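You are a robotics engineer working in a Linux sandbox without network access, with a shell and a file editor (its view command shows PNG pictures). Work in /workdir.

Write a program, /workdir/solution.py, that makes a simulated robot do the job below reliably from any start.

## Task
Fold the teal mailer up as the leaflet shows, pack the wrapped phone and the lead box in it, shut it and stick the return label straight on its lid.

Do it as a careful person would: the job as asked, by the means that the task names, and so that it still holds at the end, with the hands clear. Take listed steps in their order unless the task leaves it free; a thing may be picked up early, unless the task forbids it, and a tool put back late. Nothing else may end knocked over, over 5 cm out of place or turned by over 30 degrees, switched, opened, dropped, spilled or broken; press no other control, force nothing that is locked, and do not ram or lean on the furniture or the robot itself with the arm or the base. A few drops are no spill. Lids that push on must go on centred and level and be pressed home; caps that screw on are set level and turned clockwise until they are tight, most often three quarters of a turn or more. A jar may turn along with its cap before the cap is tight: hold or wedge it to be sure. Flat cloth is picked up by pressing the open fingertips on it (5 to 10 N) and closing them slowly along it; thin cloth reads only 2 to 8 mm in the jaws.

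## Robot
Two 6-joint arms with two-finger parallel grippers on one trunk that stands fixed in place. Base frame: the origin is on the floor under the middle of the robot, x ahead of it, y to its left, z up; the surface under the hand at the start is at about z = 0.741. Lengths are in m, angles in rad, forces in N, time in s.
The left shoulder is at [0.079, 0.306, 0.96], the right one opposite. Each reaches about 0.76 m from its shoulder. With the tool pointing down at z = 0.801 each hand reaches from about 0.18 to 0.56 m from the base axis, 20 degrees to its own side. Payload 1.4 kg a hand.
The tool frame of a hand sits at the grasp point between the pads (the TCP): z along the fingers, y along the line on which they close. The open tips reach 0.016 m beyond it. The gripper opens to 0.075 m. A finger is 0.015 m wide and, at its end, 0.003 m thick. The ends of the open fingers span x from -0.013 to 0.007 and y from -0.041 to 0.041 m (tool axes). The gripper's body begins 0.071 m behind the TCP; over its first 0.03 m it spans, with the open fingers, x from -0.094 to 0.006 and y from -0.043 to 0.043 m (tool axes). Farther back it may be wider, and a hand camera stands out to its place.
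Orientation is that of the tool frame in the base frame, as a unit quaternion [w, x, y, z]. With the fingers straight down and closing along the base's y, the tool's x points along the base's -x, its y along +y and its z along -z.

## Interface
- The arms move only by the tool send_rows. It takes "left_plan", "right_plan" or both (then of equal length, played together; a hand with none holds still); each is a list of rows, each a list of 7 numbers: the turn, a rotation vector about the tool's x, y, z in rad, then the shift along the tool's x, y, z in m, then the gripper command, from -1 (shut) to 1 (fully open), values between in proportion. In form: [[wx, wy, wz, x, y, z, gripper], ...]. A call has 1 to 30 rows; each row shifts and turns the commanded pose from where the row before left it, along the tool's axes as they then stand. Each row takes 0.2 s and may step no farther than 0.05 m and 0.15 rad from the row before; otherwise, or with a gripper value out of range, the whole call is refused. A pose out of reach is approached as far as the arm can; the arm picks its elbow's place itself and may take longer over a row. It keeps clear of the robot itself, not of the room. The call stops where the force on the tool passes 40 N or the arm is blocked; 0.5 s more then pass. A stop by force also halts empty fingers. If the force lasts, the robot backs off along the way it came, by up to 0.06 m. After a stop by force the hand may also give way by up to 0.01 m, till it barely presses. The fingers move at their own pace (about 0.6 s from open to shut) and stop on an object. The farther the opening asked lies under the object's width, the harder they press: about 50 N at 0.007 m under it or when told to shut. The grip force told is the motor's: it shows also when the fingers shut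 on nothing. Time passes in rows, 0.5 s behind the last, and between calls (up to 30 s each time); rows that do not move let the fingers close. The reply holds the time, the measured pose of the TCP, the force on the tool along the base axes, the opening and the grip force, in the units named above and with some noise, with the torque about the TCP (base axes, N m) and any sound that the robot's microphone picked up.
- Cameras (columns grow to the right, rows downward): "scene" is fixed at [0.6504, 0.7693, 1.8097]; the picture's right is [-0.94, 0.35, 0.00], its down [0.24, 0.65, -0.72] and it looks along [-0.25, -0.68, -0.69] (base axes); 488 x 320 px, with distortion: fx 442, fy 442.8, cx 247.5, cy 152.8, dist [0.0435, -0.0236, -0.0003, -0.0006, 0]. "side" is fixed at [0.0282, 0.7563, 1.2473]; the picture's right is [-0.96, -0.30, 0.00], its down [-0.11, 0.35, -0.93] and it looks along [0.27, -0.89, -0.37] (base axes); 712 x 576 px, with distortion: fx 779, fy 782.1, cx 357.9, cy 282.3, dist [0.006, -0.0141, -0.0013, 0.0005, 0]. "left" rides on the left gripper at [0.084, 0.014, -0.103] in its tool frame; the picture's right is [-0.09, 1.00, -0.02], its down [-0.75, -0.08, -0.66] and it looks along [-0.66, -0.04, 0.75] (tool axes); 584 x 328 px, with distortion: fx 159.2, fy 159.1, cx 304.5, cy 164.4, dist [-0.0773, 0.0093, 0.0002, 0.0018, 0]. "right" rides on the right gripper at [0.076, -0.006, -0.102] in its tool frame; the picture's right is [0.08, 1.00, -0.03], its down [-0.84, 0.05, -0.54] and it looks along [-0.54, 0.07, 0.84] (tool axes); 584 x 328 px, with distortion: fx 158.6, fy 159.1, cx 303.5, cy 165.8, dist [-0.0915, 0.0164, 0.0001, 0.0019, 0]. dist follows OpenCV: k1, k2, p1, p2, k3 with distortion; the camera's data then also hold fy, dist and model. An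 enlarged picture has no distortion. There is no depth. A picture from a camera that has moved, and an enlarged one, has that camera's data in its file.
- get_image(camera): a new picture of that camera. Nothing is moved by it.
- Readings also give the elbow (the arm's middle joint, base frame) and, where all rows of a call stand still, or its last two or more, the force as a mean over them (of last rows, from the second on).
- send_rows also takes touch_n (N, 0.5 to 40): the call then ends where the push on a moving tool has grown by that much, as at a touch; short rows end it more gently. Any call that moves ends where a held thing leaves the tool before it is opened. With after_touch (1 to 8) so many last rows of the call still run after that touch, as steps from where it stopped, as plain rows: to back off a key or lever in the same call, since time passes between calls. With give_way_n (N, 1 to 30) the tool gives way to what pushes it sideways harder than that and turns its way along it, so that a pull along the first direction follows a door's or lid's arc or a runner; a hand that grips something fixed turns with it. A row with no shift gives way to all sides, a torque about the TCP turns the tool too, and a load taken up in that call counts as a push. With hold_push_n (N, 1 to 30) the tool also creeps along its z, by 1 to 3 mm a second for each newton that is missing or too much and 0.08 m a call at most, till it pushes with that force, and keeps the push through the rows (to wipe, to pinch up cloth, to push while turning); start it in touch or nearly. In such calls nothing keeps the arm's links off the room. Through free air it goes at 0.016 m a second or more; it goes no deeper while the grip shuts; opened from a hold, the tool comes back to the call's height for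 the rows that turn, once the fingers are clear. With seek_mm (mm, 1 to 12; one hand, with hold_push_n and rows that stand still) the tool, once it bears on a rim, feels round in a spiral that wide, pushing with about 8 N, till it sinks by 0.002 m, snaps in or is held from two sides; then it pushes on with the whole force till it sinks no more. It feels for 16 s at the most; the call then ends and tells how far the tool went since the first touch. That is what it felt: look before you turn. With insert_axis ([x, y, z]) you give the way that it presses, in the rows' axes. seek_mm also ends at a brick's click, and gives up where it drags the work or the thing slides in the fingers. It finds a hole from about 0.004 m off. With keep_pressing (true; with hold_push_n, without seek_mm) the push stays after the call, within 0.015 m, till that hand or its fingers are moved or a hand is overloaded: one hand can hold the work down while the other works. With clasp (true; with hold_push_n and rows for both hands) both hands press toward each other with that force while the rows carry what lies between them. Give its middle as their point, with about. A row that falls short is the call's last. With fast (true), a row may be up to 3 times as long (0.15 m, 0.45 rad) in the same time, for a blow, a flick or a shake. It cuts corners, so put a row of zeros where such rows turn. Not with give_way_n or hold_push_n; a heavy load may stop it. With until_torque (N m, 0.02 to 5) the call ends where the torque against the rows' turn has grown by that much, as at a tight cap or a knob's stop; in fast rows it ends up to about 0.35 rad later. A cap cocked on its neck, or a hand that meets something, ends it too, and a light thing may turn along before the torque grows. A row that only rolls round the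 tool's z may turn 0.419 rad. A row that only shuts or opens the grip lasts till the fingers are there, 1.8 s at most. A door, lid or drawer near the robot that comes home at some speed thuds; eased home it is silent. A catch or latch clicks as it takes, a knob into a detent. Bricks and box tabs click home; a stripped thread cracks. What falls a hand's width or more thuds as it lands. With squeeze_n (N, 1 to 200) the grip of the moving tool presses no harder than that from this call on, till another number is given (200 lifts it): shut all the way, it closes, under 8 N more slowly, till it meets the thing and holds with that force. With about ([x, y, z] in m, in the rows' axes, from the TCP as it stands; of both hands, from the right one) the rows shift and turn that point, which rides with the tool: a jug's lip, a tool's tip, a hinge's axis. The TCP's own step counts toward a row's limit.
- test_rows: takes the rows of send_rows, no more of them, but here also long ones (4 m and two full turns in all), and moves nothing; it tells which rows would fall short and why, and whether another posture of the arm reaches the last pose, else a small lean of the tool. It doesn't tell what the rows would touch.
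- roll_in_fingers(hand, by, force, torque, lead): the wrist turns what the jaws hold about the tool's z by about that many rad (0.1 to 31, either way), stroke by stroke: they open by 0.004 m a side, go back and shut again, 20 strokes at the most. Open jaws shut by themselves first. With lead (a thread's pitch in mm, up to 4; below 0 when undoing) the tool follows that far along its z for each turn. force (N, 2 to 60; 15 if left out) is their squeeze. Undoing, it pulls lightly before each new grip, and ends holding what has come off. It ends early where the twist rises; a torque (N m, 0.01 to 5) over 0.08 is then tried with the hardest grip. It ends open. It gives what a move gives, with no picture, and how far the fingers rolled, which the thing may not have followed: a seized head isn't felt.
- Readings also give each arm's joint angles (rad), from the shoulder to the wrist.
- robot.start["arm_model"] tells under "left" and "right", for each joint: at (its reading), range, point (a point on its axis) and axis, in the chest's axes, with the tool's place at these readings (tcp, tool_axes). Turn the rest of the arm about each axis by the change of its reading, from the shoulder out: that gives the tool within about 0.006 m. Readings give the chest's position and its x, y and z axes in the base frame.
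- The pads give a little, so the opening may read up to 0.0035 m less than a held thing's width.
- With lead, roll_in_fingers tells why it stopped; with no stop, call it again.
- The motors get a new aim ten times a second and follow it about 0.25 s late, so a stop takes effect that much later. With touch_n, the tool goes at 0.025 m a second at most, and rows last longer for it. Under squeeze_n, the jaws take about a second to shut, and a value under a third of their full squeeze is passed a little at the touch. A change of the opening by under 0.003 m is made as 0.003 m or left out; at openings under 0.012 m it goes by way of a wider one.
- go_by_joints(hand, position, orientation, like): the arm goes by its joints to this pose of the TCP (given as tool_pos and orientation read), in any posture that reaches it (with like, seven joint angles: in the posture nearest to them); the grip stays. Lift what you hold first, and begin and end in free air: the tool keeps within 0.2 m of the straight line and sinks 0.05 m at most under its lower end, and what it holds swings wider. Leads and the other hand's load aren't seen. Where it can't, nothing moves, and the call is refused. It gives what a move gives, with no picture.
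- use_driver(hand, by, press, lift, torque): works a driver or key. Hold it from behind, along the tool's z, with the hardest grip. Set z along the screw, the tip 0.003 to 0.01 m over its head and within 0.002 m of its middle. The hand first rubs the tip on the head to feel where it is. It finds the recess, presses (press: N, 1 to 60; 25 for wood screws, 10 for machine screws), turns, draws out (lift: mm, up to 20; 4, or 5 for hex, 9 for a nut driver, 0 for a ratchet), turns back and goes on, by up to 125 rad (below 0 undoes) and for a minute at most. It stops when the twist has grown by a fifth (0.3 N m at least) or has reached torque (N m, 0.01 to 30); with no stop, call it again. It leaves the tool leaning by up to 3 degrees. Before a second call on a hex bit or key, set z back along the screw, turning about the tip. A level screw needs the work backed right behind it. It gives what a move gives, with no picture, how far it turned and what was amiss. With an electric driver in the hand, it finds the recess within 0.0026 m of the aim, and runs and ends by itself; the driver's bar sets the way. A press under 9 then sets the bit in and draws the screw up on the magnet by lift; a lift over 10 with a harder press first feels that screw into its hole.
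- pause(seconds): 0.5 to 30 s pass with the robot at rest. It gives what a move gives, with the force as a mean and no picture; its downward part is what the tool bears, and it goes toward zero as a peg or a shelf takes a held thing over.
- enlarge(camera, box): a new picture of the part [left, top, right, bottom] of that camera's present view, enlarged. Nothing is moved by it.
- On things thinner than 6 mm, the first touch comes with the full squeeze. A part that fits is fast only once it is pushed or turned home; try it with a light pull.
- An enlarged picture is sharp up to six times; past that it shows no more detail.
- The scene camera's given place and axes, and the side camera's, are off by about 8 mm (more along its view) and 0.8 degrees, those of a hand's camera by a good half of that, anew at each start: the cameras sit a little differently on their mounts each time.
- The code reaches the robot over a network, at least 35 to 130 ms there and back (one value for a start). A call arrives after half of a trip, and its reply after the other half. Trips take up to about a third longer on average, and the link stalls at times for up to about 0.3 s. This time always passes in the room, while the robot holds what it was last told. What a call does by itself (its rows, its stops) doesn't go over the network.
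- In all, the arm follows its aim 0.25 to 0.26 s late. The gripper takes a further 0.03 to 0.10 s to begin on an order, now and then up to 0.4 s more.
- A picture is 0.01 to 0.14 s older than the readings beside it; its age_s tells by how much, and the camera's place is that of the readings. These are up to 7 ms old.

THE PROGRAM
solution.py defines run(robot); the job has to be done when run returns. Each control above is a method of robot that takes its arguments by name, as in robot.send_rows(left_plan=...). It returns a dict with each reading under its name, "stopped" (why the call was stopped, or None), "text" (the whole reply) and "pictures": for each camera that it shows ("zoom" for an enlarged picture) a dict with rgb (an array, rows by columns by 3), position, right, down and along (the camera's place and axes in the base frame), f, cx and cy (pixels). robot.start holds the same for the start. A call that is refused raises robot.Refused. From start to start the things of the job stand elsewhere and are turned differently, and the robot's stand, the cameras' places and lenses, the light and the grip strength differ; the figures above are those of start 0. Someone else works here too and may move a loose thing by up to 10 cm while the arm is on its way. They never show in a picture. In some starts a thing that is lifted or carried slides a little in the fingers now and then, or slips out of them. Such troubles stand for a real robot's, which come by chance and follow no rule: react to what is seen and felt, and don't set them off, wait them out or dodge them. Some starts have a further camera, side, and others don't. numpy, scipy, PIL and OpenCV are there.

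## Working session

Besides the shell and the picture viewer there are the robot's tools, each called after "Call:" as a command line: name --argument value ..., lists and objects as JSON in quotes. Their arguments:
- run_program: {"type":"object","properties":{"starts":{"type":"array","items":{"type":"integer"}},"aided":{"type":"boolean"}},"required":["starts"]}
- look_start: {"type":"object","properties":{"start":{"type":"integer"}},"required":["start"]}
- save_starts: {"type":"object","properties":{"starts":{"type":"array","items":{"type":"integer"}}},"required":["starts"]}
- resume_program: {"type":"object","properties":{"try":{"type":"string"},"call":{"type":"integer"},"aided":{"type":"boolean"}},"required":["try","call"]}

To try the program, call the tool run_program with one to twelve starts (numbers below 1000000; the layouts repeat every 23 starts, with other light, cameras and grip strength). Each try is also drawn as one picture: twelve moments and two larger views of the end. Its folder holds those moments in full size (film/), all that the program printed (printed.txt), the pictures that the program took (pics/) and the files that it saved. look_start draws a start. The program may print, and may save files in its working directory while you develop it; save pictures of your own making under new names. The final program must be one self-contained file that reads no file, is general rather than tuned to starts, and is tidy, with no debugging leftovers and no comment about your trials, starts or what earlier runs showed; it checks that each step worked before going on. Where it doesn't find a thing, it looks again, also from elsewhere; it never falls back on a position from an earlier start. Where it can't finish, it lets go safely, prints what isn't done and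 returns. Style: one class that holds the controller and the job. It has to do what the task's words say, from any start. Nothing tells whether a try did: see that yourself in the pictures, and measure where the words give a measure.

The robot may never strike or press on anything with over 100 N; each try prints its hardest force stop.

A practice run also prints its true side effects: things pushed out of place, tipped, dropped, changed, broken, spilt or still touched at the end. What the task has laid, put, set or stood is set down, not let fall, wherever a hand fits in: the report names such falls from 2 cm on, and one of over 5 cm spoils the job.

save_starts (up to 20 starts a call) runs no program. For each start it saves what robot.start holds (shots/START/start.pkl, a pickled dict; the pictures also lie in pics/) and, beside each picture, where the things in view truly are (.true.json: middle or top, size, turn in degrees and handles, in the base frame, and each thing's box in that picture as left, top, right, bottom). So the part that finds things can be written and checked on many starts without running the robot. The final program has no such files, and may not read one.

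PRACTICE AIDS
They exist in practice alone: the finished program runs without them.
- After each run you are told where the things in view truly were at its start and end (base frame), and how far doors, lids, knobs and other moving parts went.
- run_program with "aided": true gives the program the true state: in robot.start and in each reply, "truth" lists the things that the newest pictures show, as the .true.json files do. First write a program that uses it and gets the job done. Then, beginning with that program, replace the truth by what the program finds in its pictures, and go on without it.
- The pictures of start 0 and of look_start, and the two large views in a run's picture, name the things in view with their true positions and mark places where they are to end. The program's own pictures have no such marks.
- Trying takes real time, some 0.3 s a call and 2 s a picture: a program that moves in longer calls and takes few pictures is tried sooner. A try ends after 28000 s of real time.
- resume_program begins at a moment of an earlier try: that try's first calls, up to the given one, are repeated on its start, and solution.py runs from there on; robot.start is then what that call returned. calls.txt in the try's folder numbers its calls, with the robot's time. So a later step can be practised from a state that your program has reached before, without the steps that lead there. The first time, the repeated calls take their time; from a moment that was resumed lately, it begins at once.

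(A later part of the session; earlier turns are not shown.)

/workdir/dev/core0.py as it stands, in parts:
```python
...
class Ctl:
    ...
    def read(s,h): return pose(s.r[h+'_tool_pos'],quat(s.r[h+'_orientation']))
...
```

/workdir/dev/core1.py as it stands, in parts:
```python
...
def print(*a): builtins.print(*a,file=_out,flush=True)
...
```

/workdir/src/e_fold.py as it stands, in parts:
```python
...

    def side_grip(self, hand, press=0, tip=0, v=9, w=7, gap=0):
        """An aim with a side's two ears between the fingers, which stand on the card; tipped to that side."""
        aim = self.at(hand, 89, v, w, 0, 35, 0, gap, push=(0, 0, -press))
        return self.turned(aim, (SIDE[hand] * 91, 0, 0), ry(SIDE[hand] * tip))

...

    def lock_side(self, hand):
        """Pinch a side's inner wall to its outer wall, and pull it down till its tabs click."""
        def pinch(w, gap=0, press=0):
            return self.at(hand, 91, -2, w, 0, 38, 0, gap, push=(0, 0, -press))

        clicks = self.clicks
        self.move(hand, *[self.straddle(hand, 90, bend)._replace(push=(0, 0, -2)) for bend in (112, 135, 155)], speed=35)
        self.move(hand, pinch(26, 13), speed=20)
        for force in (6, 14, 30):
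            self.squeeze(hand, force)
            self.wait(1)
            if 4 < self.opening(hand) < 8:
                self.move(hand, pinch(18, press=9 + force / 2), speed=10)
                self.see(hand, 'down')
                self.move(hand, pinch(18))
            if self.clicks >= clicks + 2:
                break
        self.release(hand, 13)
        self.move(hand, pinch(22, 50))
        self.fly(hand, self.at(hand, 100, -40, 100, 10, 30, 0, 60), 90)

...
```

```bash
cd /workdir/src; cat c_see.py g_job.py x_exp.py dev.py build.py final.py
```

```text
    # ------------------------------------------------------------ sight

    @staticmethod
    def camera_pose(picture):
        return pose(1e3 * np.array(picture["position"]), squared([picture[k] for k in ("right", "down", "along")]))

    def eye(self, hand):
        arm = self.arms[hand]
        return self.tip(hand) @ arm.mount @ twist(arm.errors[4])

    def view(self, hand, points=None, corner=None):
        """An undistorted picture from a hand's camera, enlarged to hold the given points or one corner."""
        f, centre, size = self.arms[hand].lens
        middle, half = size / 2, size / 2
        if corner is not None:
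            middle, half = size * (0.5 + 0.24 * np.array(corner)), 0.26 * size
        if points is not None:
            seen = apply(inv(self.eye(hand)), points)
            pixels = np.clip(f * seen[:, :2] / np.maximum(seen[:, 2:], 10) + centre, 0, size)
            half = size * np.clip(((np.ptp(pixels, axis=0) / 2 + 12) / size).max(), 0.1, 0.5)
            middle = np.clip((pixels.min(0) + pixels.max(0)) / 2, half, size - half)
        box = np.round(np.r_[middle - half, middle + half]).astype(int).tolist()
        picture = self.robot.enlarge(camera=hand, box=box)["pictures"]["zoom"]
        rgb = cv2.GaussianBlur(picture["rgb"].astype(np.float32), (0, 0), 0.7)
        return View(self.eye(hand), picture["f"], np.array([picture["cx"], picture["cy"]]), rgb, *self.find_teal(rgb))

    @staticmethod
    def find_teal(rgb):
        """How teal each pixel is, and its vote for being card: 1, -1, or 0 where it is too dark to tell."""
        hue = np.log((rgb[..., 1:].mean(2) + 8) / (rgb[..., 0] + 8))
        card = hue > 0.55 * np.median(np.r_[0.5, hue[hue > 0.25]])
        dark = rgb[..., 1] < 0.8 * np.median(np.r_[80, rgb[card, 1]])
        return rgb @ np.float32([-1.25, 0.5, 0.5]), np.float32(np.where(card, 1, dark - 1.0))

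    @staticmethod
    def project(view, points):
        seen = apply(inv(view.pose), points)
        return view.f * seen[..., :2] / np.maximum(seen[..., 2:], 1) + view.centre

    @staticmethod
    def sample(image, pixels, outside=np.nan):
        """An image's values at an array of pixels."""
        grid = np.float32(pixels).reshape(-1, pixels.shape[-2], 2)
        values = cv2.remap(image, grid, None, cv2.INTER_LINEAR, borderValue=(outside,) * 3)
        return values.reshape(pixels.shape[:-1] + image.shape[2:])

    def outline(self, names=NAMES, box=None, folds=None):
        """Points along the edges of some of the mailer's panels."""
        chosen = np.isin(EDGES.panel, [NAMES.index(name) for name in names])
        frames = ((self.box if box is None else box) @ panel_frames(self.folds if folds is None else folds))
        frames = frames[EDGES.panel[chosen]]
        return np.einsum("nij,nj->ni", frames[:, :3, :3], EDGES.place[chosen]) + frames[:, :3, 3]

    def visible_edges(self, view, box, folds):
        """The edge points that a view should show: places, pixels, outward normals there, panels."""
        frames = box @ panel_frames(folds)
        back = inv(frames)
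        eyes = (back @ view.pose[:, 3])[:, :3]
        face = np.sign(eyes[EDGES.panel, 2])
        bent = np.array([folds[name] for name in NAMES])[EDGES.hinge] > 35
        broad = abs(eyes[EDGES.panel, 2]) > 0.15 * norm(eyes[EDGES.panel] - EDGES.place, axis=1)
        keep = broad & ((EDGES.hinge == 0) | bent & (face < 0))
        panel = EDGES.panel[keep]
        axes = frames[panel, :3, :3]
        place, tangent, outward = (np.einsum("nij,nj->ni", axes, vectors[keep])
                                   for vectors in (EDGES.place, EDGES.tangent, EDGES.outward))
        place += frames[panel, :3, 3] + CARD * face[keep, None] * axes[:, :, 2]
        local = place @ back[:, :3, :3].transpose(0, 2, 1) + back[:, None, :3, 3]
        share = eyes[:, None, 2] / (eyes[:, None, 2] - local[..., 2] + 1e-9)
        pierced = panel_at(eyes[:, None] + share[..., None] * (local - eyes[:, None]))
        hidden = ((share > 0) & (share < 0.997) & (pierced == np.arange(len(NAMES))[:, None])).any(0)
        pixel = self.project(view, place)
        normal = (self.project(view, place + tangent) - pixel)[:, ::-1] * (1, -1)
        normal *= np.sign(((self.project(view, place + outward) - pixel) * normal).sum(1))[:, None]
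        normal /= norm(normal, axis=1)[:, None] + 1e-9
        keep = ~hidden & (pixel > 3).all(1) & (pixel < np.array(view.teal.shape[::-1]) - 4).all(1)
        return place[keep], pixel[keep], normal[keep], panel[keep]

    def edge_strength(self, view, pixel, normal, reach):
        """How much the picture looks like a teal panel's edge at offsets along the normals."""
        offsets = np.arange(-reach - 2, reach + 2.01, 0.5)
        line = pixel[:, None] + offsets[:, None] * normal[:, None]
        aside = normal[:, None, ::-1] * (1.5, -1.5)
        teal = sum(self.sample(view.teal, line + k * aside) for k in (-1, 0, 1)) / 3
        inside = teal[:, :-8]
        drop = (teal[:, 2:-6] + teal[:, 3:-5] - teal[:, 5:-3] - teal[:, 6:-2]) / 2
        strength = np.nan_to_num(np.maximum(drop, -0.5 * drop))
        return offsets[4:-4], strength, np.nan_to_num(inside)

    def fit(self, views, box, folds, hinges=(), slack=(15, 15, 1, 0.002, 0.002, 0.1), reaches=(16, 10, 6, 4, 3)):
        """Pull the mailer's pose and some of its folds onto the edges in the views."""
        spread = np.r_[slack, [10] * len(hinges)]
        total, folds = np.zeros(len(spread)), dict(folds)
        result = SimpleNamespace(box=box, folds=folds, count=0, share=0, information=None)
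        for reach in reaches:
            matches = [self.match_edges(view, box, folds, hinges, reach) for view in views]
            slope, miss, found = (np.concatenate(part) for part in zip(*matches))
            if found.sum() < 15:
                return result
            step = np.zeros(len(spread))
            for width in (1, 0.5, 0.25, 0.2):
                weight = found / (1 + ((miss - slope @ step) / (width * reach)) ** 2) ** 2
                information = slope.T @ (slope * weight[:, None])
                step = np.linalg.solve(information + np.diag(spread ** -2.0),
                                       slope.T @ (weight * miss) - total / spread ** 2)
            total += step
            box = box @ twist(step)
            for name, change in zip(hinges, step[6:]):
                folds[name] += change
        close = found & (abs(miss - slope @ step) < 1.5)
        return SimpleNamespace(box=box, folds=folds, count=close.sum(), share=close.mean(), information=information)

    def match_edges(self, view, box, folds, hinges, reach):
        """For each visible edge point: its pixel's rates of change, the offset of its edge, whether one was found."""
        place, pixel, normal, panel = self.visible_edges(view, box, folds)
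        if not len(place):
            return np.zeros((0, 6 + len(hinges))), np.zeros(0), np.zeros(0, bool)
        offsets, strength, inside = self.edge_strength(view, pixel, normal, reach)
        peak = (strength[:, 1:-1] >= strength[:, :-2]) & (strength[:, 1:-1] > strength[:, 2:])
        contrast = (strength / (abs(inside) + 15) * (inside > 6))[:, 1:-1] * peak
        best = (np.minimum(contrast, 0.3) * (1 - 0.5 * abs(offsets[1:-1]) / reach)).argmax(1)
        rows = np.arange(len(best))
        before, top, after = (strength[rows, best + k] for k in range(3))
        miss = offsets[best + 1] + np.clip(0.25 * (before - after) / np.minimum(before - 2 * top + after, -1e-6), -1, 1)
        motions = [np.broadcast_to(axis, place.shape) for axis in box[:3, :3].T]
        motions += [np.cross(axis, place - box[:3, 3]) for axis in box[:3, :3].T]
        frames = box @ panel_frames(folds)
        for name in hinges:
            index, (_, hinge, outward, _) = NAMES.index(name), PANELS[name]
            axis = np.radians(frames[index, :3, :3] @ (outward[1], -outward[0], 0))
            motions.append(np.cross(axis, place - apply(frames[index], (*hinge, 0))) * CARRIES[index, panel, None])
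        moved = self.project(view, place + 1e-4 * np.array(motions))
        return 1e4 * ((moved - pixel) * normal).sum(2).T, miss, contrast[rows, best] > 0.07

    def search(self, views, box, reach, turn):
        """The place near a pose where the mailer, folded as it is, best covers the teal in the views."""
        grid = np.array(list(product(np.arange(-205, 210, 15), np.arange(-110, 280, 15), [0])), float)
        grid = grid[panel_at(grid) < 255]
        frames = panel_frames(self.folds)[panel_at(grid)]
        skin = np.einsum("nij,nj->ni", frames[:, :3, :3], grid) + frames[:, :3, 3]
        for _ in range(3):
            shifts = np.array(list(product(*[np.linspace(-reach, reach, 13)] * 2, [0])))
            options = []
            for angle in np.linspace(-turn, turn, 11):
                turned = box @ pose(axes=rz(angle))
                points = apply(turned, skin) + shifts[:, None]
                cover = sum(self.sample(view.vote, self.project(view, points), 0).mean(1) for view in views)
                options.append((cover.max(), pose(shifts[cover.argmax()]) @ turned))
            box = max(options, key=lambda option: option[0])[1]
            reach, turn = reach / 4, turn / 3.5
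        return box

    def cover(self, views, box, folds):
        """The teal area within the mailer's outline in the views, less the area that is not teal."""
        frames, area = box @ panel_frames(folds), 0
        corners = [apply(frame, np.c_[panel.outline, np.zeros(len(panel.outline))])
                   for frame, panel in zip(frames, PANELS.values())]
        for view in views:
            shape = np.zeros(view.vote[::2, ::2].shape, np.float32)
            for points in corners:
                cv2.fillPoly(shape, [np.int32(4 * self.project(view, points).clip(-3e3, 3e3))], 1, shift=3)
            area += (shape * view.vote[::2, ::2]).sum() * (2 * norm((view.pose - box)[:3, 3]) / view.f) ** 2
        return area

    def support(self, views, box, folds):
        """How well the views agree with a state of the mailer, by its outline and its edges."""
        score = self.cover(views, box, folds) / 1000
        for view in views:
            _, pixel, normal, _ = self.visible_edges(view, box, folds)
            if len(pixel):
                _, strength, inside = self.edge_strength(view, pixel, normal, 3)
                contrast = (strength / (abs(inside) + 15) * (inside > 6)).max(1)
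                score += (np.minimum(contrast, 0.2) - 0.07 * abs(self.sample(view.vote, pixel, 0))).sum()
        return score

    def scan(self, views, state, name):
        """The fold of one hinge that the views support best."""
        angles = np.arange(-48, 140, 3.0)
        scores = [self.support(views, state.box, {**state.folds, name: angle}) for angle in angles]
        scores = np.convolve(scores, [0.25, 0.5, 0.25], "valid") - abs(angles[1:-1] - self.folds[name]) / 25
        return angles[1 + scores.argmax()]

    def look(self, *names, hands=HANDS, or_else=()):
        """Find the mailer anew; the named hinges are searched over their range, and other folds are tried too."""
        points = np.vstack([self.outline(folds={**self.folds, **other})
                            for other in (dict.fromkeys(names, 0), dict.fromkeys(names, 90), *or_else)])
        return self.interpret([self.view(hand, points) for hand in hands], names, or_else)

    def has_moved(self, hand):
        """Whether a hand that overlooks the mailer sees it elsewhere than it was."""
        box, folds = self.box, self.folds
        seen = self.look(hands=[hand]).box
        self.box, self.folds = box, folds
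        self.note('watch %.0f' % distance(box, seen))
        return distance(box, seen) > 13

    def watch(self, hand):
        if self.has_moved(hand):
            raise Disturbed("the mailer was moved")

    def interpret(self, views, names, or_else=()):
        def improve(best, boxes, folds, reaches=(16, 10, 6, 4, 3)):
            for box in boxes:
                state = self.fit(views, box, folds, free, reaches=reaches)
                state.merit = self.support(views, state.box, state.folds) + 150 * state.share
                best = state if best is None or state.merit > best.merit else best
            return best

        def around(box):
            return [box @ pose((u, v, 0)) for u, v in product((0, -11, 11), repeat=2)]

        loose = ("front wall", "back wall") if self.folds["right outer wall"] < 85 else ()
        free = [name for name in NAMES if name in names or name in loose and self.folds[name]]
        found = improve(None, around(self.box), self.folds)
        if found.share < 0.55:
            found = improve(found, around(self.search(views, self.box, 110, 30)), self.folds)
        for other in or_else:
            found = improve(found, around(self.box), {**self.folds, **other})
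        for name in names:
            found = improve(found, [found.box], {**found.folds, name: self.scan(views, found, name)}, (8, 5, 3))
        self.box, self.folds = self.level(found.box), found.folds
        return found

    def level(self, box):
        return pose((*box[:2, 3], self.box[2, 3]), rz(heading(box)))

    # ------------------------------------------------------------ calibration

    def sight_blank(self, hand, guess):
        """The flat blank's pose as one hand's camera sees it, with what is needed to calibrate by it."""
        view = self.view(hand, apply(guess, 1.25 * EDGES.place))
        slack = (50, 50, 50, 0.1, 0.1, 0.2)
        found = self.fit([view], guess, self.folds, slack=slack, reaches=(30, 20, 12, 8, 5, 3, 3))
        if found.share < 0.6:
            again = self.fit([view], self.search([view], guess, 130, 40), self.folds, slack=slack,
                             reaches=(30, 20, 12, 8, 5, 3, 3))
            found = max(found, again, key=lambda result: result.count)
        if found.count < 100 or found.share < 0.45:
            return None
        joints = self.read_joints(hand)
        noise = 0.3 * inv(found.information) + np.diag([0.3] * 3 + [0.001] * 3) ** 2
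        return SimpleNamespace(box=found.box, seen=inv(view.pose) @ found.box, joints=joints,
                               terms=self.error_terms(hand, joints, self.arms[hand].sense),
                               weight=np.linalg.cholesky(inv(noise)).T)

    def fit_errors(self, hand, sights):
        """The arm's errors and the blank's pose that explain the sights best, and each sight's misfit."""
        arm = self.arms[hand]

        def unpack(x):
            return x[:30].reshape(5, 6) * ERROR_SIZE, self.box @ twist(x[30:] * (50, 50, 50, 0.003, 0.003, 0.2))

        def misfits(x):
            errors, box = unpack(x)
            mount = arm.mount @ twist(errors[4])
            eyes = [self.chain(hand, s.joints + (errors[:4] * s.terms).sum(0))[0] @ mount for s in sights]
            return np.array([s.weight @ untwist(inv(eye @ s.seen) @ box) for eye, s in zip(eyes, sights)])
< truncated lines 258-409 >
...ont_wall,
                 "turn in the ears": self.fold_all_ears,
                 "roll the sides home": self.fold_sides,
                 "pack the phone and the lead box": self.pack,
                 "fold the lid's wings and tuck flap": self.fold_flaps,
                 "shut the lid": self.shut,
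                 "stick on the return label": self.stick_label,
                 "check the parcel": self.inspect}
        for index, step in enumerate(steps.values()):
            try:
                if not any(self.attempt(step) for _ in range(3)):
                    raise Unfinished("a hand met something again and again")
            except (Unfinished, self.robot.Refused) as reason:
                print(f"Stopped: {reason}. Not done: {', '.join(list(steps)[index:])}.")
                with suppress(Unfinished, self.robot.Refused):
                    self.withdraw()
                return
        print("The mailer is folded, packed, shut and labelled.")

    def lerr(self,top,tag=''):
        t=self.robot.truth['return label'];T=pose(1e3*np.array(t['centre'])+self.G,rz(t['yaw']));self.note(tag,'label err',vec((inv(T)@top)[:3,3],1),'%.1f'%wrap(heading(top)-t['yaw']),'' if 'return label' in self.robot.fresh else '?')

    def lab(self,tag,cam='side'):
        self.shot(cam,55,apply(self.box,(20,-10,65)),False);self.shot('scene',save=False);t=self.robot.truth['return label'];m=self.robot.truth['lid']
        self.note(tag,'label',vec(apply(inv(self.box),1e3*np.array(t['centre'])+self.G)),'%.0f'%(t['yaw']-heading(self.box)),'tilt',t['tilt'],t['foot_top_z'],'lid',vec(apply(inv(self.box),1e3*np.array(m['centre'])+self.G)),m['now'])

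    def grips(self):
        L=[(566,-201,-99),(481,-386,-92),(534,-435,-103),(376,-322,-71),(577,-269,-122),(339,-300,-90)]
        goal=self.box@pose((20,0,57))
        for x,y,yaw in L:
            top=pose((x,y,self.box[2,3]+74),rz(yaw))
            above=[pose(top[:3,3]+(-40,0,90),rz(-90)@rx(back)@DOWN) for back in (10,0,20,30)]
            self.fly("right",Aim(min(above,key=lambda spot:round(self.shortfall("right",spot))),OPEN),160)
            for grip in product((-30,-15,0,15,30,45),(90,-90)):
                p,q=self.flattest(top,grip),max(20,self.flattest(goal,grip))
                if max(p,q)>45: continue
                A=self.flight(self.arms['right'].goal,self.on_label(top,grip,p,-60,0,26),150)+[self.on_label(top,grip,p)]
                B=self.flight(A[-1].pose,self.on_label(goal,grip,q),155)
                r=[]
                for aims in (A,A+B):
                    self.answer='-';self.passable('right',aims);r.append(self.answer.replace('\n',' ')[:170])
                self.note(x,y,yaw,grip,p,q,r[0],'|',r[1] if r[1]!=r[0] else '')

    def botch(self):
        def p(l, f=2): return self.at('left', 0, 58 - 85 * sin(l), 60 + 85 * cos(l), 30, max(-10, l / 2 - 20), 90, 0, push=(0, 0, -f))
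        def pinch(lid, tuck, gap=0, radius=25, push=(0, 0, -3)): return self.on_tuck(15, lid, tuck, radius, lid + tuck, gap, 0, push)
        t = self.folds['tuck flap']
        self.fly('left', pinch(2, t, 30, 75, (0, 0, 0)), 220); self.move('left', pinch(2, t, 30, 25, (0, 0, 0)), pinch(2, t, 13, 25, (0, 0, 0))); self.squeeze('left', 20)
        self.move('left', pinch(2, t), pinch(20, 45), pinch(48, 35), speed=30); self.move('left', pinch(28, 45), speed=30); self.release('left', 30); self.move('left', pinch(28, 45, 30, 70, (0, 0, 0)))
        self.fly('left', p(15, 0), 220); self.move('left', *map(p, (30, 45, 60, 75, 90)), p(90, 5), speed=30); self.move('left', p(70, 0), p(40, 0)); self.fly('left', self.at('left', 150, -60, 170), 170)
        self.ready(*HANDS); self.folds.update({"lid": 55, "tuck flap": 45}); self.look("lid", "tuck flap")

    def probe(self):
        hand='left'
        def st(t):
            self.see(hand,t,-1);self.where('right','   hold')
        st('start')
        way=[self.at(hand, 222, -8, 40, 35, 15, 0)] + [self.straddle(hand, outer, 14) for outer in (25, 40, 55, 70, 80)]
        self.fly(hand,way[0],130);st('out')
        self.move(hand,*way,speed=35);st('80')
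        for bend in (15,35,55,75,90):
            self.move(hand,self.straddle(hand,92,bend),speed=35);st('b%d'%bend)


# ================================================================ development harness
import pickle, base64, zlib, time, sys, traceback
np.set_printoptions(suppress=True, linewidth=220, precision=1)
OUT = open('out.txt', 'w')
def vec(a, d=0): return '(' + ','.join('%.*f' % (d, x) for x in a) + ')'
def short(n): return ''.join(w[0] for w in n.split()) if 'wing' not in n else n[0]+'W'
STRICT = False
class Spy:
    def __init__(s, robot): s.r = robot; s.n = 0; s.truth = {}; s.fresh = set(); s.take(robot.start); s.t = robot.start['time_s']
    def take(s, r, moved=True):
        if moved: s.fresh = set()
        for t in r.get('truth', []):
            n = t['name'].replace('teal mailer ', ''); s.truth[n] = t; s.fresh.add(n)
    def __getattr__(s, k):
        f = getattr(s.r, k)
        if k in ('start', 'Refused'): return f
        def g(**kw):
            r = f(**kw); s.n += 1; s.take(r, k not in ('enlarge', 'get_image', 'test_rows')); s.t = r.get('time_s', s.t)
            if k in ('send_rows', 'go_by_joints', 'pause'):
                extra = [l for l in r['text'].split('\n') if not l.startswith(('left_', 'right_', 'chest', 'time_s')) and ('joints allow' not in l or 'reach' in l or 'lean' in l) and not l.startswith('stops so far')]
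                extra += [l[-90:] for l in r['text'].split('\n') if l not in extra and re.search('click|thud|sound|heard|crack', l)]
                if extra: print('  !! call', s.n, 't%.0f' % s.t, [a for a in kw if 'plan' in a], 'STOP' if r['stopped'] else '', ' '.join(extra).replace('out of reach, approached as far as the arm can','short').replace('; the commanded pose is now the measured one','')[:330], file=OUT, flush=True)
                if r['stopped'] and STRICT and 'left the tool' not in r['text']: raise RuntimeError('force stop')
            return r
        return g
class Dev(Packer):
    saved = []
    def note(s, *a): print('[%d t%.0f c%.0f]' % (s.robot.n, s.robot.t, time.process_time()), *a, file=OUT, flush=True)
    def true_box(s):
        m = s.robot.truth['teal mailer']; return pose(1e3*np.array(m['centre']), rz(m['yaw']))
    def report(s, tag='', names=()):
        R = s.robot
        f = ' '.join('%s=%.0f%s' % (short(n), s.folds[n], '(%.0f)' % R.truth[n]['now'] if n in R.fresh else '') for n in NAMES[1:] if n in names or n in ('front wall','back wall') and s.folds[n] or abs(s.ang(n)-s.folds[n]) > 7)
        e = ''
        if 'teal mailer' in R.fresh:
            if not hasattr(s, 'G'): s.G = s.box[:3, 3] - s.true_box()[:3, 3]; s.note('gauge', s.G)
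            e = 'err %s %.1f tilt %s' % ((s.box[:2, 3] - s.G[:2] - s.true_box()[:2, 3]).round(), heading(s.box) - heading(s.true_box()), R.truth['teal mailer']['tilt'])
        s.note(tag, s.box[:2, 3].round(), '%.1f' % heading(s.box), e, f)
    def interpret(s, views, ranges, or_else=()):
        before = dict(G=getattr(s,'G',None), box=s.box, folds=dict(s.folds), ranges=ranges, or_else=or_else, n=s.robot.n, views=[(v.pose, v.f, v.centre, cv2.imencode('.png', v.rgb.round().astype(np.uint8))[1]) for v in views], truth={n: s.robot.truth[n] for n in s.robot.fresh})
        r = Packer.interpret(s, views, ranges, or_else)
        pickle.dump(dict(before, after=(s.box, s.folds)), open('look%04d.pkl' % s.robot.n, 'wb'))
        s.report('look %d %.2f' % (r.count, r.share), ranges)
        if r.share < .3 or any(abs(s.folds[n] - s.ang(n)) > 30 for n in NAMES[1:]): s.note('?? MISREAD')
        return r
    def view(s, hand, points=None, corner=None):
        v = Packer.view(s, hand, points, corner)
        if KEEP: pickle.dump(dict(view=(v.pose, v.f, v.centre, cv2.imencode('.png', v.rgb.round().astype(np.uint8))[1]), box=s.box, folds=s.folds, truth=s.robot.truth), open('view%04d.pkl' % s.robot.n, 'wb'))
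        return v
    def move_both(s, paths, speed=100):
        r = Packer.move_both(s, paths, speed)
        for h in paths:
            a = s.arms[h]
            print(SIDE[h], norm(a.push), *a.joints.round(4), *s.read_joints(h), *a.sense.round(2), *s.error_terms(h, a.joints, a.sense)[1].round(2), file=open('lag.txt', 'a'))
        return r
    def where(s, hand, tag='', finger=0):
        m = [SIDE[hand], 1, 1]; B = inv(s.box)
        s.note(tag, hand[0], vec(apply(B @ s.tip(hand), (0, -SIDE[hand]*finger*500*s.reply[hand+'_finger_gap'], 0))*m, 1), 'miss', vec(B[:3, :3] @ (s.tip(hand) - s.arms[hand].goal)[:3, 3]*m), 'rot %.0f' % np.degrees(norm(untwist(inv(s.tip(hand)) @ s.arms[hand].goal)[3:])), 'F', vec(B[:3, :3] @ s.reply[hand+'_ft_force']*m), 'gap %.1f' % (1e3*s.reply[hand+'_finger_gap']),
               ' '.join('%s=%.0f' % (short(n), s.robot.truth[n]['now']) for n in NAMES[1:] if n in s.robot.fresh and abs(s.robot.truth[n]['now']) > 2))
    def pad(s, hand, finger=1): return apply(inv(s.box) @ s.tip(hand), (0, -SIDE[hand]*finger*500*s.reply[hand+'_finger_gap'], 0))*[SIDE[hand], 1, 1]
    def ang(s, n): return s.robot.truth[n]['now'] if n in s.robot.fresh else np.nan
    def things(s):
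        s.note('things', *['%s %s %.0f err %s %.0f%s' % (t.name[:4], vec(p[:2, 3]), heading(p), vec(p[:2, 3] - s.G[:2] - 1e3*np.array(s.robot.truth[t.name]['centre'][:2])), wrap(heading(p) - s.robot.truth[t.name]['yaw'], 90), '' if t.name in s.robot.fresh else '?') for t, p in s.places.items() if t.name in s.robot.truth])
    def shot(s, cam='side', half=170, p=None, save=True):
        S = s.cams.get(cam)
        if S is None: return
        q = apply(inv(s.camera_pose(S)), apply(s.box, (0, 20, 60)) if p is None else p); u = S['f']*q[:2]/q[2] + (S['cx'], S['cy']); k = half*S['f']/q[2]; H, W = S['shape']
        r = s.robot.enlarge(camera=cam, box=[int(max(0, u[0]-k*W/H)), int(max(0, u[1]-k)), int(min(W, u[0]+k*W/H)), int(min(H, u[1]+k))])
        if save: cv2.imwrite('s%04d.png' % s.robot.n, r['pictures']['zoom']['rgb'][..., ::-1])
    def peek(s, tag='', *names):
        s.shot(); s.shot('scene', save=False); R = s.robot
        for h in HANDS:
            if not {'front wall','back wall'} <= R.fresh: R.get_image(camera=h)
        B = inv(s.box); m = R.truth['teal mailer']
        loc = lambda n: vec(apply(B, 1e3*np.array(R.truth[n]['centre']) + s.G)) if n in R.fresh else '?'
        s.note(tag, loc('teal mailer'), 'yaw %.0f tilt %s' % (m['yaw'] - heading(s.box), m['tilt']), *[short(n) + loc(n) for n in names], *['%s=%.0f' % (short(n), R.truth[n]['now']) for n in NAMES[1:] if n in R.fresh and abs(R.truth[n]['now']) > 2 and (abs(R.truth[n]['now'] - s.folds[n]) > 6 or n in NAMES[1:3] or n[-3:] == 'top' and s.folds[n] < 90)])
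    def snap(s, hand, points=None):
        v = s.view(hand, points); cv2.imwrite('s%04d.png' % s.robot.n, np.uint8(v.rgb[::-1, ::-1, ::-1]))
    def see(s, hand, tag='', finger=0):
        s.peek(); s.robot.fresh = set(); s.where(hand, tag, finger)
    def trial(s, name):
        done = s.__dict__.setdefault('tried', set())
        if name in done or name not in TRIAL: return False
        done.add(name); on = int(s.arms['left'].zero[0]*1000) % TRIAL[name] == 0
        if on: s.note('TRIAL', name)
        return on
    def ok(s, x): assert x
    def adopt(s):
        s.peek('adopt'); m = s.true_box(); s.box = pose(np.r_[m[:2, 3] + s.G[:2], s.box[2, 3]], m[:3, :3])
        for n in NAMES[1:]: s.folds[n] = s.robot.truth[n]['now'] if n in s.robot.fresh else s.folds[n]
    def checkpoint(s, name):
        d = {k: v for k, v in s.__dict__.items() if k not in ('robot', 'reply')}; d['places'] = {t.name: p for t, p in s.places.items()}
        pickle.dump(dict(d=d, n=s.robot.n, key=s.reply['left_joint angles']+s.reply['right_joint angles']), open('ck_%s.pkl' % name, 'wb')); s.note('== checkpoint', name, 'call', s.robot.n)
def run(robot):
    spy = Spy(robot); stages = STAGES
    if RESUME:
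        key = np.array(robot.start['left_joint angles']+robot.start['right_joint angles'])
        ck = min(pickle.loads(zlib.decompress(base64.b64decode(RESUME))), key=lambda c: abs(key-c['key']).max())
        job = Dev.__new__(Dev); job.__dict__.update(ck['d']); job.robot = spy; job.reply = robot.start; spy.n = ck['n']; job.clicks = 0
        for a in job.arms.values(): a.source = getattr(a, 'source', None)
        job.places = {t: ck['d']['places'][t.name] for t in (PHONE, LEAD_BOX, LABEL) if t.name in ck['d'].get('places', {})}
    else:
        job = Dev(spy); job.cams = {k: dict({a: b for a, b in v.items() if a != 'rgb'}, shape=v['rgb'].shape[:2]) for k, v in robot.start['pictures'].items()}
    try:
        for name in stages:
            assert any(job.attempt(getattr(job, name)) for _ in range(3)); job.wait(0.5); job.checkpoint(name)
    except Exception:
        job.note('FAILED', repr(sys.exc_info()[1]), [(f.name, f.lineno) for f in traceback.extract_tb(sys.exc_info()[2])][1:])

        job.wait(0.5)
        for n in NAMES[1:]: job.folds[n] = spy.truth[n]['now'] if n in spy.truth else job.folds[n]
        job.checkpoint('fail')
#!/usr/bin/env python3
# build.py stage1,stage2 [resume: runprefix(es) checkpointname] ; env KEEP=1 saves all views
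import sys,glob,os,pickle,zlib,base64
os.chdir('/workdir/src')
src=''.join(open(f).read() for f in sorted(glob.glob('[a-z]_*.py')))
res=''
ALL='calibrate,make_room,fold_back_wall,fold_front_wall,fold_all_ears,fold_sides,pack,fold_flaps,shut,stick_label,inspect'.split(',')
if ':' in sys.argv[1]:
    a,b=sys.argv[1].split(':');sys.argv[1]=','.join(ALL[ALL.index(a) if a else 0:ALL.index(b)+1 if b else None])
if len(sys.argv)>2:
    cks=[]
    for p in sys.argv[2].split(','):
        for f in sorted(glob.glob(f'/workdir/runs/{p}*/ck_{sys.argv[3]}.pkl')):
            cks.append(pickle.load(open(f,'rb')));print(f.split('/')[3],'call',cks[-1]['n'])
    res=base64.b64encode(zlib.compress(pickle.dumps(cks))).decode()
open('/workdir/solution.py','w').write(src+open('dev.py').read()+f"STAGES={sys.argv[1].split(',')!r}\nTRIAL=dict({os.environ.get('TRIAL','')})\nKEEP={os.environ.get('KEEP','')!r}\nRESUME={res!r}\n")
open('/workdir/src/lib.py','w').write(src)
compile(open('/workdir/solution.py').read(),'solution.py','exec')
#!/usr/bin/env python3
# writes the finished program (no dev calls) to /workdir/solution.py
import glob,os,re
os.chdir('/workdir/src')
src=''.join(open(f).read() for f in sorted(glob.glob('[a-w]_*.py')))
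DEV=r'self\.(see|peek|shot|where|note|things|snap|lab|lerr|report|ang|trial)\('
out=[]
for l in src.split('\n'):
    if re.match(r'\s*'+DEV,l) or l.endswith('# dev'): continue
    assert not re.search(DEV,l),l
    out.append(l.replace(' as why:',':'))
src='\n'.join(out).rstrip()+'\n\n\ndef run(robot):\n    Packer(robot).work()\n'
compile(src,'solution.py','exec')
open('/workdir/solution.py','w').write(src)
print(len(src.split('\n')),'lines; over 120:',[i+1 for i,l in enumerate(src.split('\n')) if len(l)>120])
```

```bash
cd /workdir/src; sed -n 256,310p c_see.py; cat g_job.py; cat ../dev/W; cat ../dev/Z
```

```text
            eyes = [self.chain(hand, s.joints + (errors[:4] * s.terms).sum(0))[0] @ mount for s in sights]
            return np.array([s.weight @ untwist(inv(eye @ s.seen) @ box) for eye, s in zip(eyes, sights)])

        x = np.zeros(36)
        for loss in ("linear", "soft_l1"):
            x = least_squares(lambda x: np.r_[misfits(x).ravel(), x], x, loss=loss, f_scale=3, max_nfev=6).x
        return (*unpack(x), np.sqrt((misfits(x) ** 2).mean(1)))

    def tour(self, hand):
        """Sights of the blank from many postures of one arm."""
        sign, sights = SIDE[hand], []
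        anchor = np.array([np.clip(self.box[0, 3], 320, 420), np.clip(self.box[1, 3], -80, 30), self.box[2, 3]])
        for u, v, w, out, back, roll in POSTURES:
            goal = pose(anchor + (v, -sign * u, w), rz(-90) @ ry(sign * out) @ rx(back) @ rz(sign * roll) @ DOWN)
            goal = min((pose((-nearer, 0, 0)) @ goal for nearer in range(0, 121, 20)),
                       key=lambda frame: max(1, self.shortfall(hand, frame)))
            try:
                self.move(hand, Aim(goal, 0), goal, speed=200)
            except OutOfReach:
                continue
            sight = self.sight_blank(hand, sights[-1].box if sights else self.box)
            sights += [sight] if sight else []
        self.park(hand)
        return sights

    def calibrate_arm(self, hand):
        """Learn an arm's errors; the blank's pose as this arm sees it, or None if the sights disagree."""
        sights = self.tour(hand)
        while len(sights) >= 9:
            errors, blank, misfit = self.fit_errors(hand, sights)
            self.note("cal", hand, len(sights), misfit.round(1), blank[:3, 3], '%.1f' % heading(blank))
            if misfit.max() < 6:
                self.arms[hand].errors = errors
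                self.arms[hand].goal = self.tip(hand, self.arms[hand].joints)
                return blank
            del sights[misfit.argmax()]
        return None

    def calibrate(self):
        """Find the blank, and make both arms agree on its place."""
        self.move_both({hand: [self.rest_pose(hand)] for hand in HANDS}, 200)
        for _ in range(3):
            self.box = self.search([self.view(hand) for hand in HANDS], self.box, 240, 70)
            left, right = blanks = [self.calibrate_arm(hand) for hand in HANDS]
            if left is not None and right is not None and norm((left - right)[:3, 3]) < 35:
                break
        else:
            raise Unfinished("the flat mailer could not be made out")
        middle = blend(left, right, 0.5)
        self.box = pose(middle[:3, 3], rz(heading(middle)))
        for (hand, arm), blank in zip(self.arms.items(), blanks):
            arm.base = self.box @ inv(blank)
            arm.goal = self.tip(hand, arm.joints)

    # ------------------------------------------------------------ the job

    def withdraw(self):
        """Put back what the hands carry, open them and draw them back."""
        for hand, arm in self.arms.items():
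            source = arm.source
            if source is not None:
                self.fly(hand, Aim(raised(source, 20)), 120)
            self.move(hand, arm.goal if source is None else source, speed=50)
            self.release(hand, np.clip(self.opening(hand) + 8, 30, OPEN))
            if source is not None:
                self.move(hand, source @ pose((0, 0, -35)), speed=50)
        self.ready(*HANDS)

    def attempt(self, action, *arguments):
        """Do something; False, with the hands drawn back and the mailer found anew, if that was disturbed."""
        try:
            action(*arguments)
        except Disturbed as why:
            self.note('DISTURBED', why)
            self.withdraw()
            self.look()
            return False
        return True

    def insist(self, fold, least, *arguments):
        """Make a fold, and make it again till the look that ends it shows its hinges at their least angles."""
        tries = 0
        while any(self.folds[name] < angle for name, angle in least.items()):
            if tries == 5:
                raise Unfinished(f"the {' and the '.join(least)} would not stay folded")
            tries += 1
            self.put_in_place()
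            self.attempt(fold, *arguments)

    def make_room(self):
        """Choose where to fold, clear of the feeder, and free that place."""
        self.report()
        feeder = footprint(self.find_label() @ pose((0, 37, 0)), (120, 118, 0))
        self.park("right")
        x, _, z = self.box[:3, 3]
        near, y = np.clip(350, x - 55, max(x + 10, 285)), np.clip(feeder[:, 1].max() + 290, 15, 53)
        self.bench, self.far_bench = pose((near, y, z), rz(-90)), pose((428, y + 55, z), rz(-90))
        self.clear_away(y + 295)
        self.ready(*HANDS)
        self.look()
        self.put_in_place(10)

    def fold_back_wall(self):
        self.insist(self.raise_back_wall, {"back wall": 30})
        self.bench = self.far_bench
        self.put_in_place(10)
        self.insist(self.crease_back_wall, {"back wall": 78})

    def fold_front_wall(self):
        self.insist(self.raise_front_wall, {"front wall": 30})
        self.insist(self.crease_front_wall, {"front wall": 68})

    def fold_all_ears(self):
        for hand in HANDS:
            self.insist(self.fold_ears, {hand + " back ear": EAR_FOLD, hand + " front ear": EAR_FOLD}, hand)

    def fold_sides(self):
        for hand in HANDS:
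            self.insist(self.fold_side, {hand + " outer wall": 85}, hand)
        self.folds.update({"front wall": 89, "back wall": 90})

    def contains(self, thing):
        return (abs((inv(self.box) @ self.places[thing])[:2, 3]) < (70, 50)).all()

    def pack(self):
        """Lay the phone on the mailer's floor and the lead box on the phone."""
        level = CARD
        for thing in (PHONE, LEAD_BOX):
            level, tries = level + thing.size[2], 0
            while not self.contains(thing):
                if tries == 5:
                    raise Unfinished(f"the {thing.name} could not be laid in the mailer")
                tries += 1
                self.put_in_place()
                self.attempt(self.put_in, thing, level)
                self.things()
                self.ready(*HANDS)
                self.look()

    def fold_flaps(self):
        for hand in HANDS:
            self.insist(self.fold_wing, {hand + " lid wing": 85}, hand)
        self.put_in_place(15)
        self.insist(self.crease_tuck, {"tuck flap": 35})

    def shut(self):
        self.insist(self.shut_lid, {"lid": 85})

    def work(self):
        """Do the job's steps in their order; where one cannot be done, let go and tell what is left."""
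        steps = {"find the mailer": self.calibrate,
                 "make room for it": self.make_room,
                 "fold up the back wall": self.fold_back_wall,
                 "fold up the front wall": self.fold_front_wall,
                 "turn in the ears": self.fold_all_ears,
                 "roll the sides home": self.fold_sides,
                 "pack the phone and the lead box": self.pack,
                 "fold the lid's wings and tuck flap": self.fold_flaps,
                 "shut the lid": self.shut,
                 "stick on the return label": self.stick_label,
                 "check the parcel": self.inspect}
        for index, step in enumerate(steps.values()):
            try:
                if not any(self.attempt(step) for _ in range(3)):
                    raise Unfinished("a hand met something again and again")
            except (Unfinished, self.robot.Refused) as reason:
                print(f"Stopped: {reason}. Not done: {', '.join(list(steps)[index:])}.")
                with suppress(Unfinished, self.robot.Refused):
                    self.withdraw()
                return
        print("The mailer is folded, packed, shut and labelled.")
#!/usr/bin/env python3
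import re,glob,sys
for d in sorted(sum([glob.glob('/workdir/runs/'+p+'/out.txt') for p in sys.argv[1:]],[])):
    L=open(d).read().split('\n');out=[];last='';sets=[]
    for i,l in enumerate(L):
        if 'set ' in l and ' r (' in l: sets.append(re.search(r'set [\d.]+ r \([^,]*,[^,]*,([^)]*)\)',l)[1])
        if '] look' in l:
            last='%s/%s'%tuple((re.search(k+r'=\d+\((\d+)\)',l) or [0,'?'])[1] for k in ('fw','bw'))
            if sets and ':' not in sets[-1]: sets[-1]+=':'+last
        if 'bent r' in l: break
        for tag in ('j18 l','bent l','down l'):
            if tag in l:
                g=lambda k:(re.search(' '+k+r'=(-?\d+)',L[i-1]) or [0,'?'])[1]
                if tag[0]=='b' : out.append('\n     '*(len(out)>1)+' '.join(sets[-3:])+' > '+last);sets=[]
                out.append('%s(f%s b%s t%s)'%(tag[0],g('fw'),g('bw'),g('lwt')))
        if 'click' in l and out: out.append('CLICK')
    if out: print(d.split('/')[3].replace('start',''),'\n'.join(' '.join(out).replace(' b?','').split('\n')[:2]))
#!/bin/bash
# Z run from to [regex]: terse log
/workdir/dev/S "$1" "$2" "$3" "${4:-.}" 400 | grep -v "watch" | sed -E 's/look [0-9]+ //; s/ F \([^)]*\)//; s/rot [0-9]+ //' | awk '/^\[[0-9]+\]  \(/{sub(/^\[[0-9]+\]  /,""); p=$0; next} {print $0, p; p=""}' | cut -c1-${5:-160}
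```

```bash
cd /workdir; cat runs/116_start26/out.txt | cut -c1-220; python3 - <<'E'
import re
s=open('/workdir/keep/src112/e_fold.py').read()
i=s.index('    def side_grip'); j=s.index('    def lock_side')
print(s[i:j])
E
```

```text
[429 t660 c1]  (2,1,0) yaw 0 tilt 0 fw=88 bw=87
[429 t660 c1] start l (193.8,-102.7,140.4) miss (-0,-1,0) rot 1 F (1,3,1) gap 0.0 
[429 t660 c1]    hold r (91.7,2.5,7.7) miss (0,-5,1) rot 1 F (0,-3,14) gap 1.8 
[432 t663 c1]  (2,1,0) yaw 0 tilt 0 fw=92 bw=91
[432 t663 c1] out l (222.6,-11.4,37.8) miss (1,-3,-2) rot 1 F (-1,-1,1) gap 0.0 
[432 t663 c1]    hold r (92.1,2.1,3.3) miss (1,-5,-4) rot 1 F (-1,-1,12) gap 1.6 
[437 t668 c1]  (2,1,0) yaw 0 tilt 0 low=86 lwt=3
[437 t668 c1] 80 l (97.1,-9.8,95.1) miss (-1,-2,-3) rot 1 F (3,3,-1) gap 10.0 
[437 t668 c1]    hold r (92.1,2.1,3.3) miss (1,-5,-4) rot 1 F (0,-1,13) gap 1.6 
[442 t670 c1]  (2,1,0) yaw 0 tilt 0 low=90 lwt=13 liw=12
[442 t670 c1] b15 l (78.8,-7.8,94.5) miss (2,0,-2) rot 1 F (3,3,-1) gap 24.8 
[442 t670 c1]    hold r (92.5,2.4,3.3) miss (1,-5,-4) rot 1 F (0,-1,12) gap 1.6 
[447 t671 c1]  (2,1,0) yaw 0 tilt 0 low=90 lwt=30 liw=14
[447 t671 c1] b35 l (64.4,-7.4,91.7) miss (0,1,0) rot 0 F (2,2,-1) gap 41.0 
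[447 t671 c1]    hold r (92.6,2.4,3.3) miss (1,-5,-4) rot 1 F (0,-0,13) gap 1.6 
[452 t672 c1]  (2,1,0) yaw 0 tilt 0 low=90 lwt=50 liw=13
[452 t672 c1] b55 l (52.6,-7.0,82.9) miss (-2,1,1) rot 0 F (1,4,0) gap 51.0 
[452 t672 c1]    hold r (92.6,2.4,3.3) miss (1,-5,-4) rot 1 F (-0,-3,11) gap 1.6 
[457 t674 c1]  (2,1,0) yaw 0 tilt 0 low=90 lwt=68 liw=13
[457 t674 c1] b75 l (46.2,-7.2,71.1) miss (-2,1,1) rot 0 F (1,2,-0) gap 54.0 
[457 t674 c1]    hold r (92.6,2.4,3.3) miss (1,-5,-4) rot 1 F (-1,-2,12) gap 1.6 
[462 t675 c1]  (2,1,0) yaw 0 tilt 0 fw=92 low=90 lwt=72 liw=21
[462 t675 c1] b90 l (43.7,-6.3,62.4) miss (-3,2,3) rot 1 F (0,1,3) gap 54.0 
[462 t675 c1]    hold r (92.6,2.4,3.3) miss (1,-5,-4) rot 1 F (-1,-1,11) gap 1.6 
[463 t677 c1] == checkpoint probe call 463
    def side_grip(self, hand, press=0, tip=0, v=9, w=7, gap=0):
        """An aim with a side's two ears between the fingers, which stand on the card; tipped to that side."""
        aim = self.at(hand, 89, v, w, 0, 35, 0, gap, push=(0, 0, -press))
        return self.turned(aim, (SIDE[hand] * 91, 0, 0), ry(SIDE[hand] * tip))

    def right_back_wall(self, hand):
        """Draw the back wall upright again by its ear."""
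        def ear(angle, gap=0, press=0, w=32):
            return self.turned(self.side_grip(hand, press, v=21, w=w, gap=gap), (0, 56, 0), rx(angle - 90))

        self.take_front_wall(OTHER[hand])
        self.look(hands=[hand])
        start = self.folds["back wall"]
        self.fly(hand, ear(start, 34, w=65), 100)
        self.move(hand, ear(start, 34), ear(start, 13), speed=50)
        self.squeeze(hand, 10)
        self.move(hand, ear(84, press=3), ear(94, press=6), speed=20)
        self.see(hand, 'drawn')
        self.move(hand, ear(90))
        self.leave_side(hand)
        self.leave_front_wall(OTHER[hand])
        self.ready(*HANDS)
        self.folds["back wall"] = 84
        self.look()

    def pinch_ears(self, hand, height):
        """Pinch both ears of a side anew at a height, and take them down till the fingers bear on the base."""
        if not self.arms[hand].gap:
            self.move(hand, self.side_grip(hand))
            self.release(hand, 20)
        self.move(hand, self.side_grip(hand, w=height, gap=20), speed=50)
        self.settle(hand, 0.8)
        self.where(hand, 'set %.1f' % height)
        self.squeeze(hand, 20)
        self.move(hand, self.side_grip(hand, 2), self.side_grip(hand, 10), speed=20)
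        self.folds.update({"front wall": 87, "back wall": 87})
        self.look(hands=[OTHER[hand]])

    def take_side(self, hand):
        """Hold the mailer down by one side."""
        height = 9 if self.folds[hand + " outer wall"] > 85 else 7
        self.fly(hand, self.side_grip(hand, v=-10, w=80, gap=34), 100)
        self.watch(OTHER[hand])
        self.move(hand, self.side_grip(hand, w=height + 2, gap=34), speed=50)
        self.watch(OTHER[hand])
        self.pinch_ears(hand, height)

    def square_walls(self, hand):
        """Hold the front and back walls just short of square, as a side needs them; their ears sink with the fingers."""
        height = 10.5
        for tolerance in (2.2, 2.2, 2.2, 2.4, 2.4, 2.4, 2.7, 2.7, 3, 3, 3.5, 4):
            self.pinch_ears(hand, height)
            short = np.array([86.4 - self.folds["front wall"], 87.6 - self.folds["back wall"]])
            if abs(short).max() < tolerance:
                return
            height += np.clip(0.6 * short.mean(), -2, 3)
        raise Unfinished("the front and back walls could not be held square")

    def leave_side(self, hand):
        self.move(hand, self.arms[hand].goal)
        self.release(hand, 30)
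        self.move(hand, self.side_grip(hand, v=-10, w=80, gap=30))

    def raise_side(self, hand):
        """Tip the held mailer, so that the fingers get under a flat side, and sweep that up."""
        other, outside = OTHER[hand], self.at(hand, 222, -8, 30, 35, 15, 0)
        sweep = [self.straddle(hand, outer, 14) for outer in (25, 40, 55, 70, 80, 92)]
        self.move(other, self.side_grip(other, 1, 11), speed=30)
        self.fly(hand, outside, 110)
        self.move(hand, self.at(hand, 186, -8, 18, 45, 15, 0), speed=50)
        self.move(other, self.side_grip(other, 1), self.side_grip(other, 10), speed=30)
        self.move(hand, *sweep, speed=35)
        self.see(hand, 'raised', -1)
        self.move(hand, *sweep[::-1], outside, speed=60)
        self.ready(hand)
        self.folds[hand + " outer wall"] = 50
        self.look(hand + " outer wall", hands=[hand], or_else=[{hand + " outer wall": 3, hand + " wall top": 26}])

    def roll_side(self, hand):
        """Bend a raised side over its ears."""
        if self.folds[hand + " inner wall"] > 45:
            way = [self.at(hand, u, -8, w, 50, 25, 0, OPEN, 1, (-force, 0, 0))
                   for u, w, force in ((150, 25, 0), (126, 23, 0), (113, 35, 0.5), (92, 40, 1.5))]
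            way.append(self.straddle(hand, 92, 90)._replace(push=way[-1].push))
        else:
            way = [self.at(hand, 222, -8, 40, 35, 15, 0)] + [self.straddle(hand, outer, 14) for outer in (25, 40, 55, 70, 80)]
            way += [self.straddle(hand, 92, bend) for bend in (15, 35, 55, 75, 90)]
        self.fly(hand, way[0], 130)
        self.move(hand, *way, speed=35)
        self.see(hand, 'bent', -1)

    def fold_side(self, hand):
        """Roll a side over its ears and home, while the other hand holds the opposite side."""
        other, ears = OTHER[hand], [hand + " front ear", hand + " back ear"]
        parts = [f"{hand} {part}" for part in ("outer wall", "wall top", "inner wall")]
        loose = self.folds[other + " outer wall"] < 85
        if min(self.folds[ear] for ear in ears) < EAR_FOLD:
            self.fold_ears(hand)
        if loose and self.folds["back wall"] < 82:
            self.right_back_wall(other)
        self.take_side(other)
        if self.folds[parts[0]] < 30:
            self.raise_side(hand)
        if self.folds[parts[0]] < 30:
            self.folds.update(dict.fromkeys(ears, EAR_FOLD - 7))
            self.leave_side(other)
            return self.ready(other)
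        if loose:
            self.square_walls(other)
        self.roll_side(hand)
        self.lock_side(hand)
        self.leave_side(other)
        self.ready(*HANDS)
        self.folds.update(dict.fromkeys(parts + ears, 90))
        self.look(or_else=[dict(zip(parts, (50, 31, 72)))])
```

```bash
cd /workdir; dev/W '112*'; for d in runs/112_* runs/10[0-9]_*; do [ -f $d/out.txt ] && (echo -n "$(basename $d) "; grep -B3 "checkpoint fold_all_ears" $d/out.txt | grep "look" | tail -1 | grep -oE "(fw|bw)=[0-9]+\([0-9]+\)" | tr '\n' ' '; echo); done | grep fw | paste - - -
```

```text
112_23 19.0:86/85 19.2:85/84 21.9:87/86 > 87/86 b(f87 b86 t82) CLICK d(f89 b88 t89)
112_25 10.8:85/85 13.1:85/85 10.9:88/89 > 88/89 b(f90 t82) CLICK d(f90 t89)
112_26 13.6:85/82 16.6:90/88 14.5:87/86 > 87/86 b(f92 t73) d(f91 t74) d(f91 t74) d(f91 t74) 
     10.4:85/84 12.2:86/85 13.7:89/88 > 89/88 b(f92 t42) d(f91 t70) d(f91 t70) d(f91 t71) 
112_29 7.3:85/81 12.0:87/85 11.1:87/86 > 87/86 b(f87 t80) CLICK d(f89 t88)
112_30 13.5:85/85 12.1:92/90 15.2:86/86 > 86/86 b(f? t22) d(f91 t55) d(f91 t55) d(f91 t55) 
     4.6:85/84 10.7:89/88 > 89/88 b(f89 t?) d(f89 t56) d(f89 t56) d(f89 t56) 
112_31 4.7:83/84 11.2:89/90 > 89/90 b(f89 t82) CLICK d(f89 t89)
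112_33 8.8:85/84 10.6:86/86 > 86/86 b(f88 t81) CLICK d(f89 t88)
112_36 6.4:85/82 10.2:87/83 11.4:86/89 > 86/89 b(f? t78) CLICK d(f87 t90)
112_38 7.0:84/81 10.3:84/86 9.8:87/88 > 87/88 b(f88 t81) CLICK d(f88 t89)
112_43 6.6:84/80 10.7:85/82 11.4:90/87 > 90/87 b(f90 t82) CLICK d(f90 t88)
112_44 11.8:86/82 13.0:86/84 13.1:89/88 > 89/88 b(f90 t80) CLICK d(f89 t88)
```

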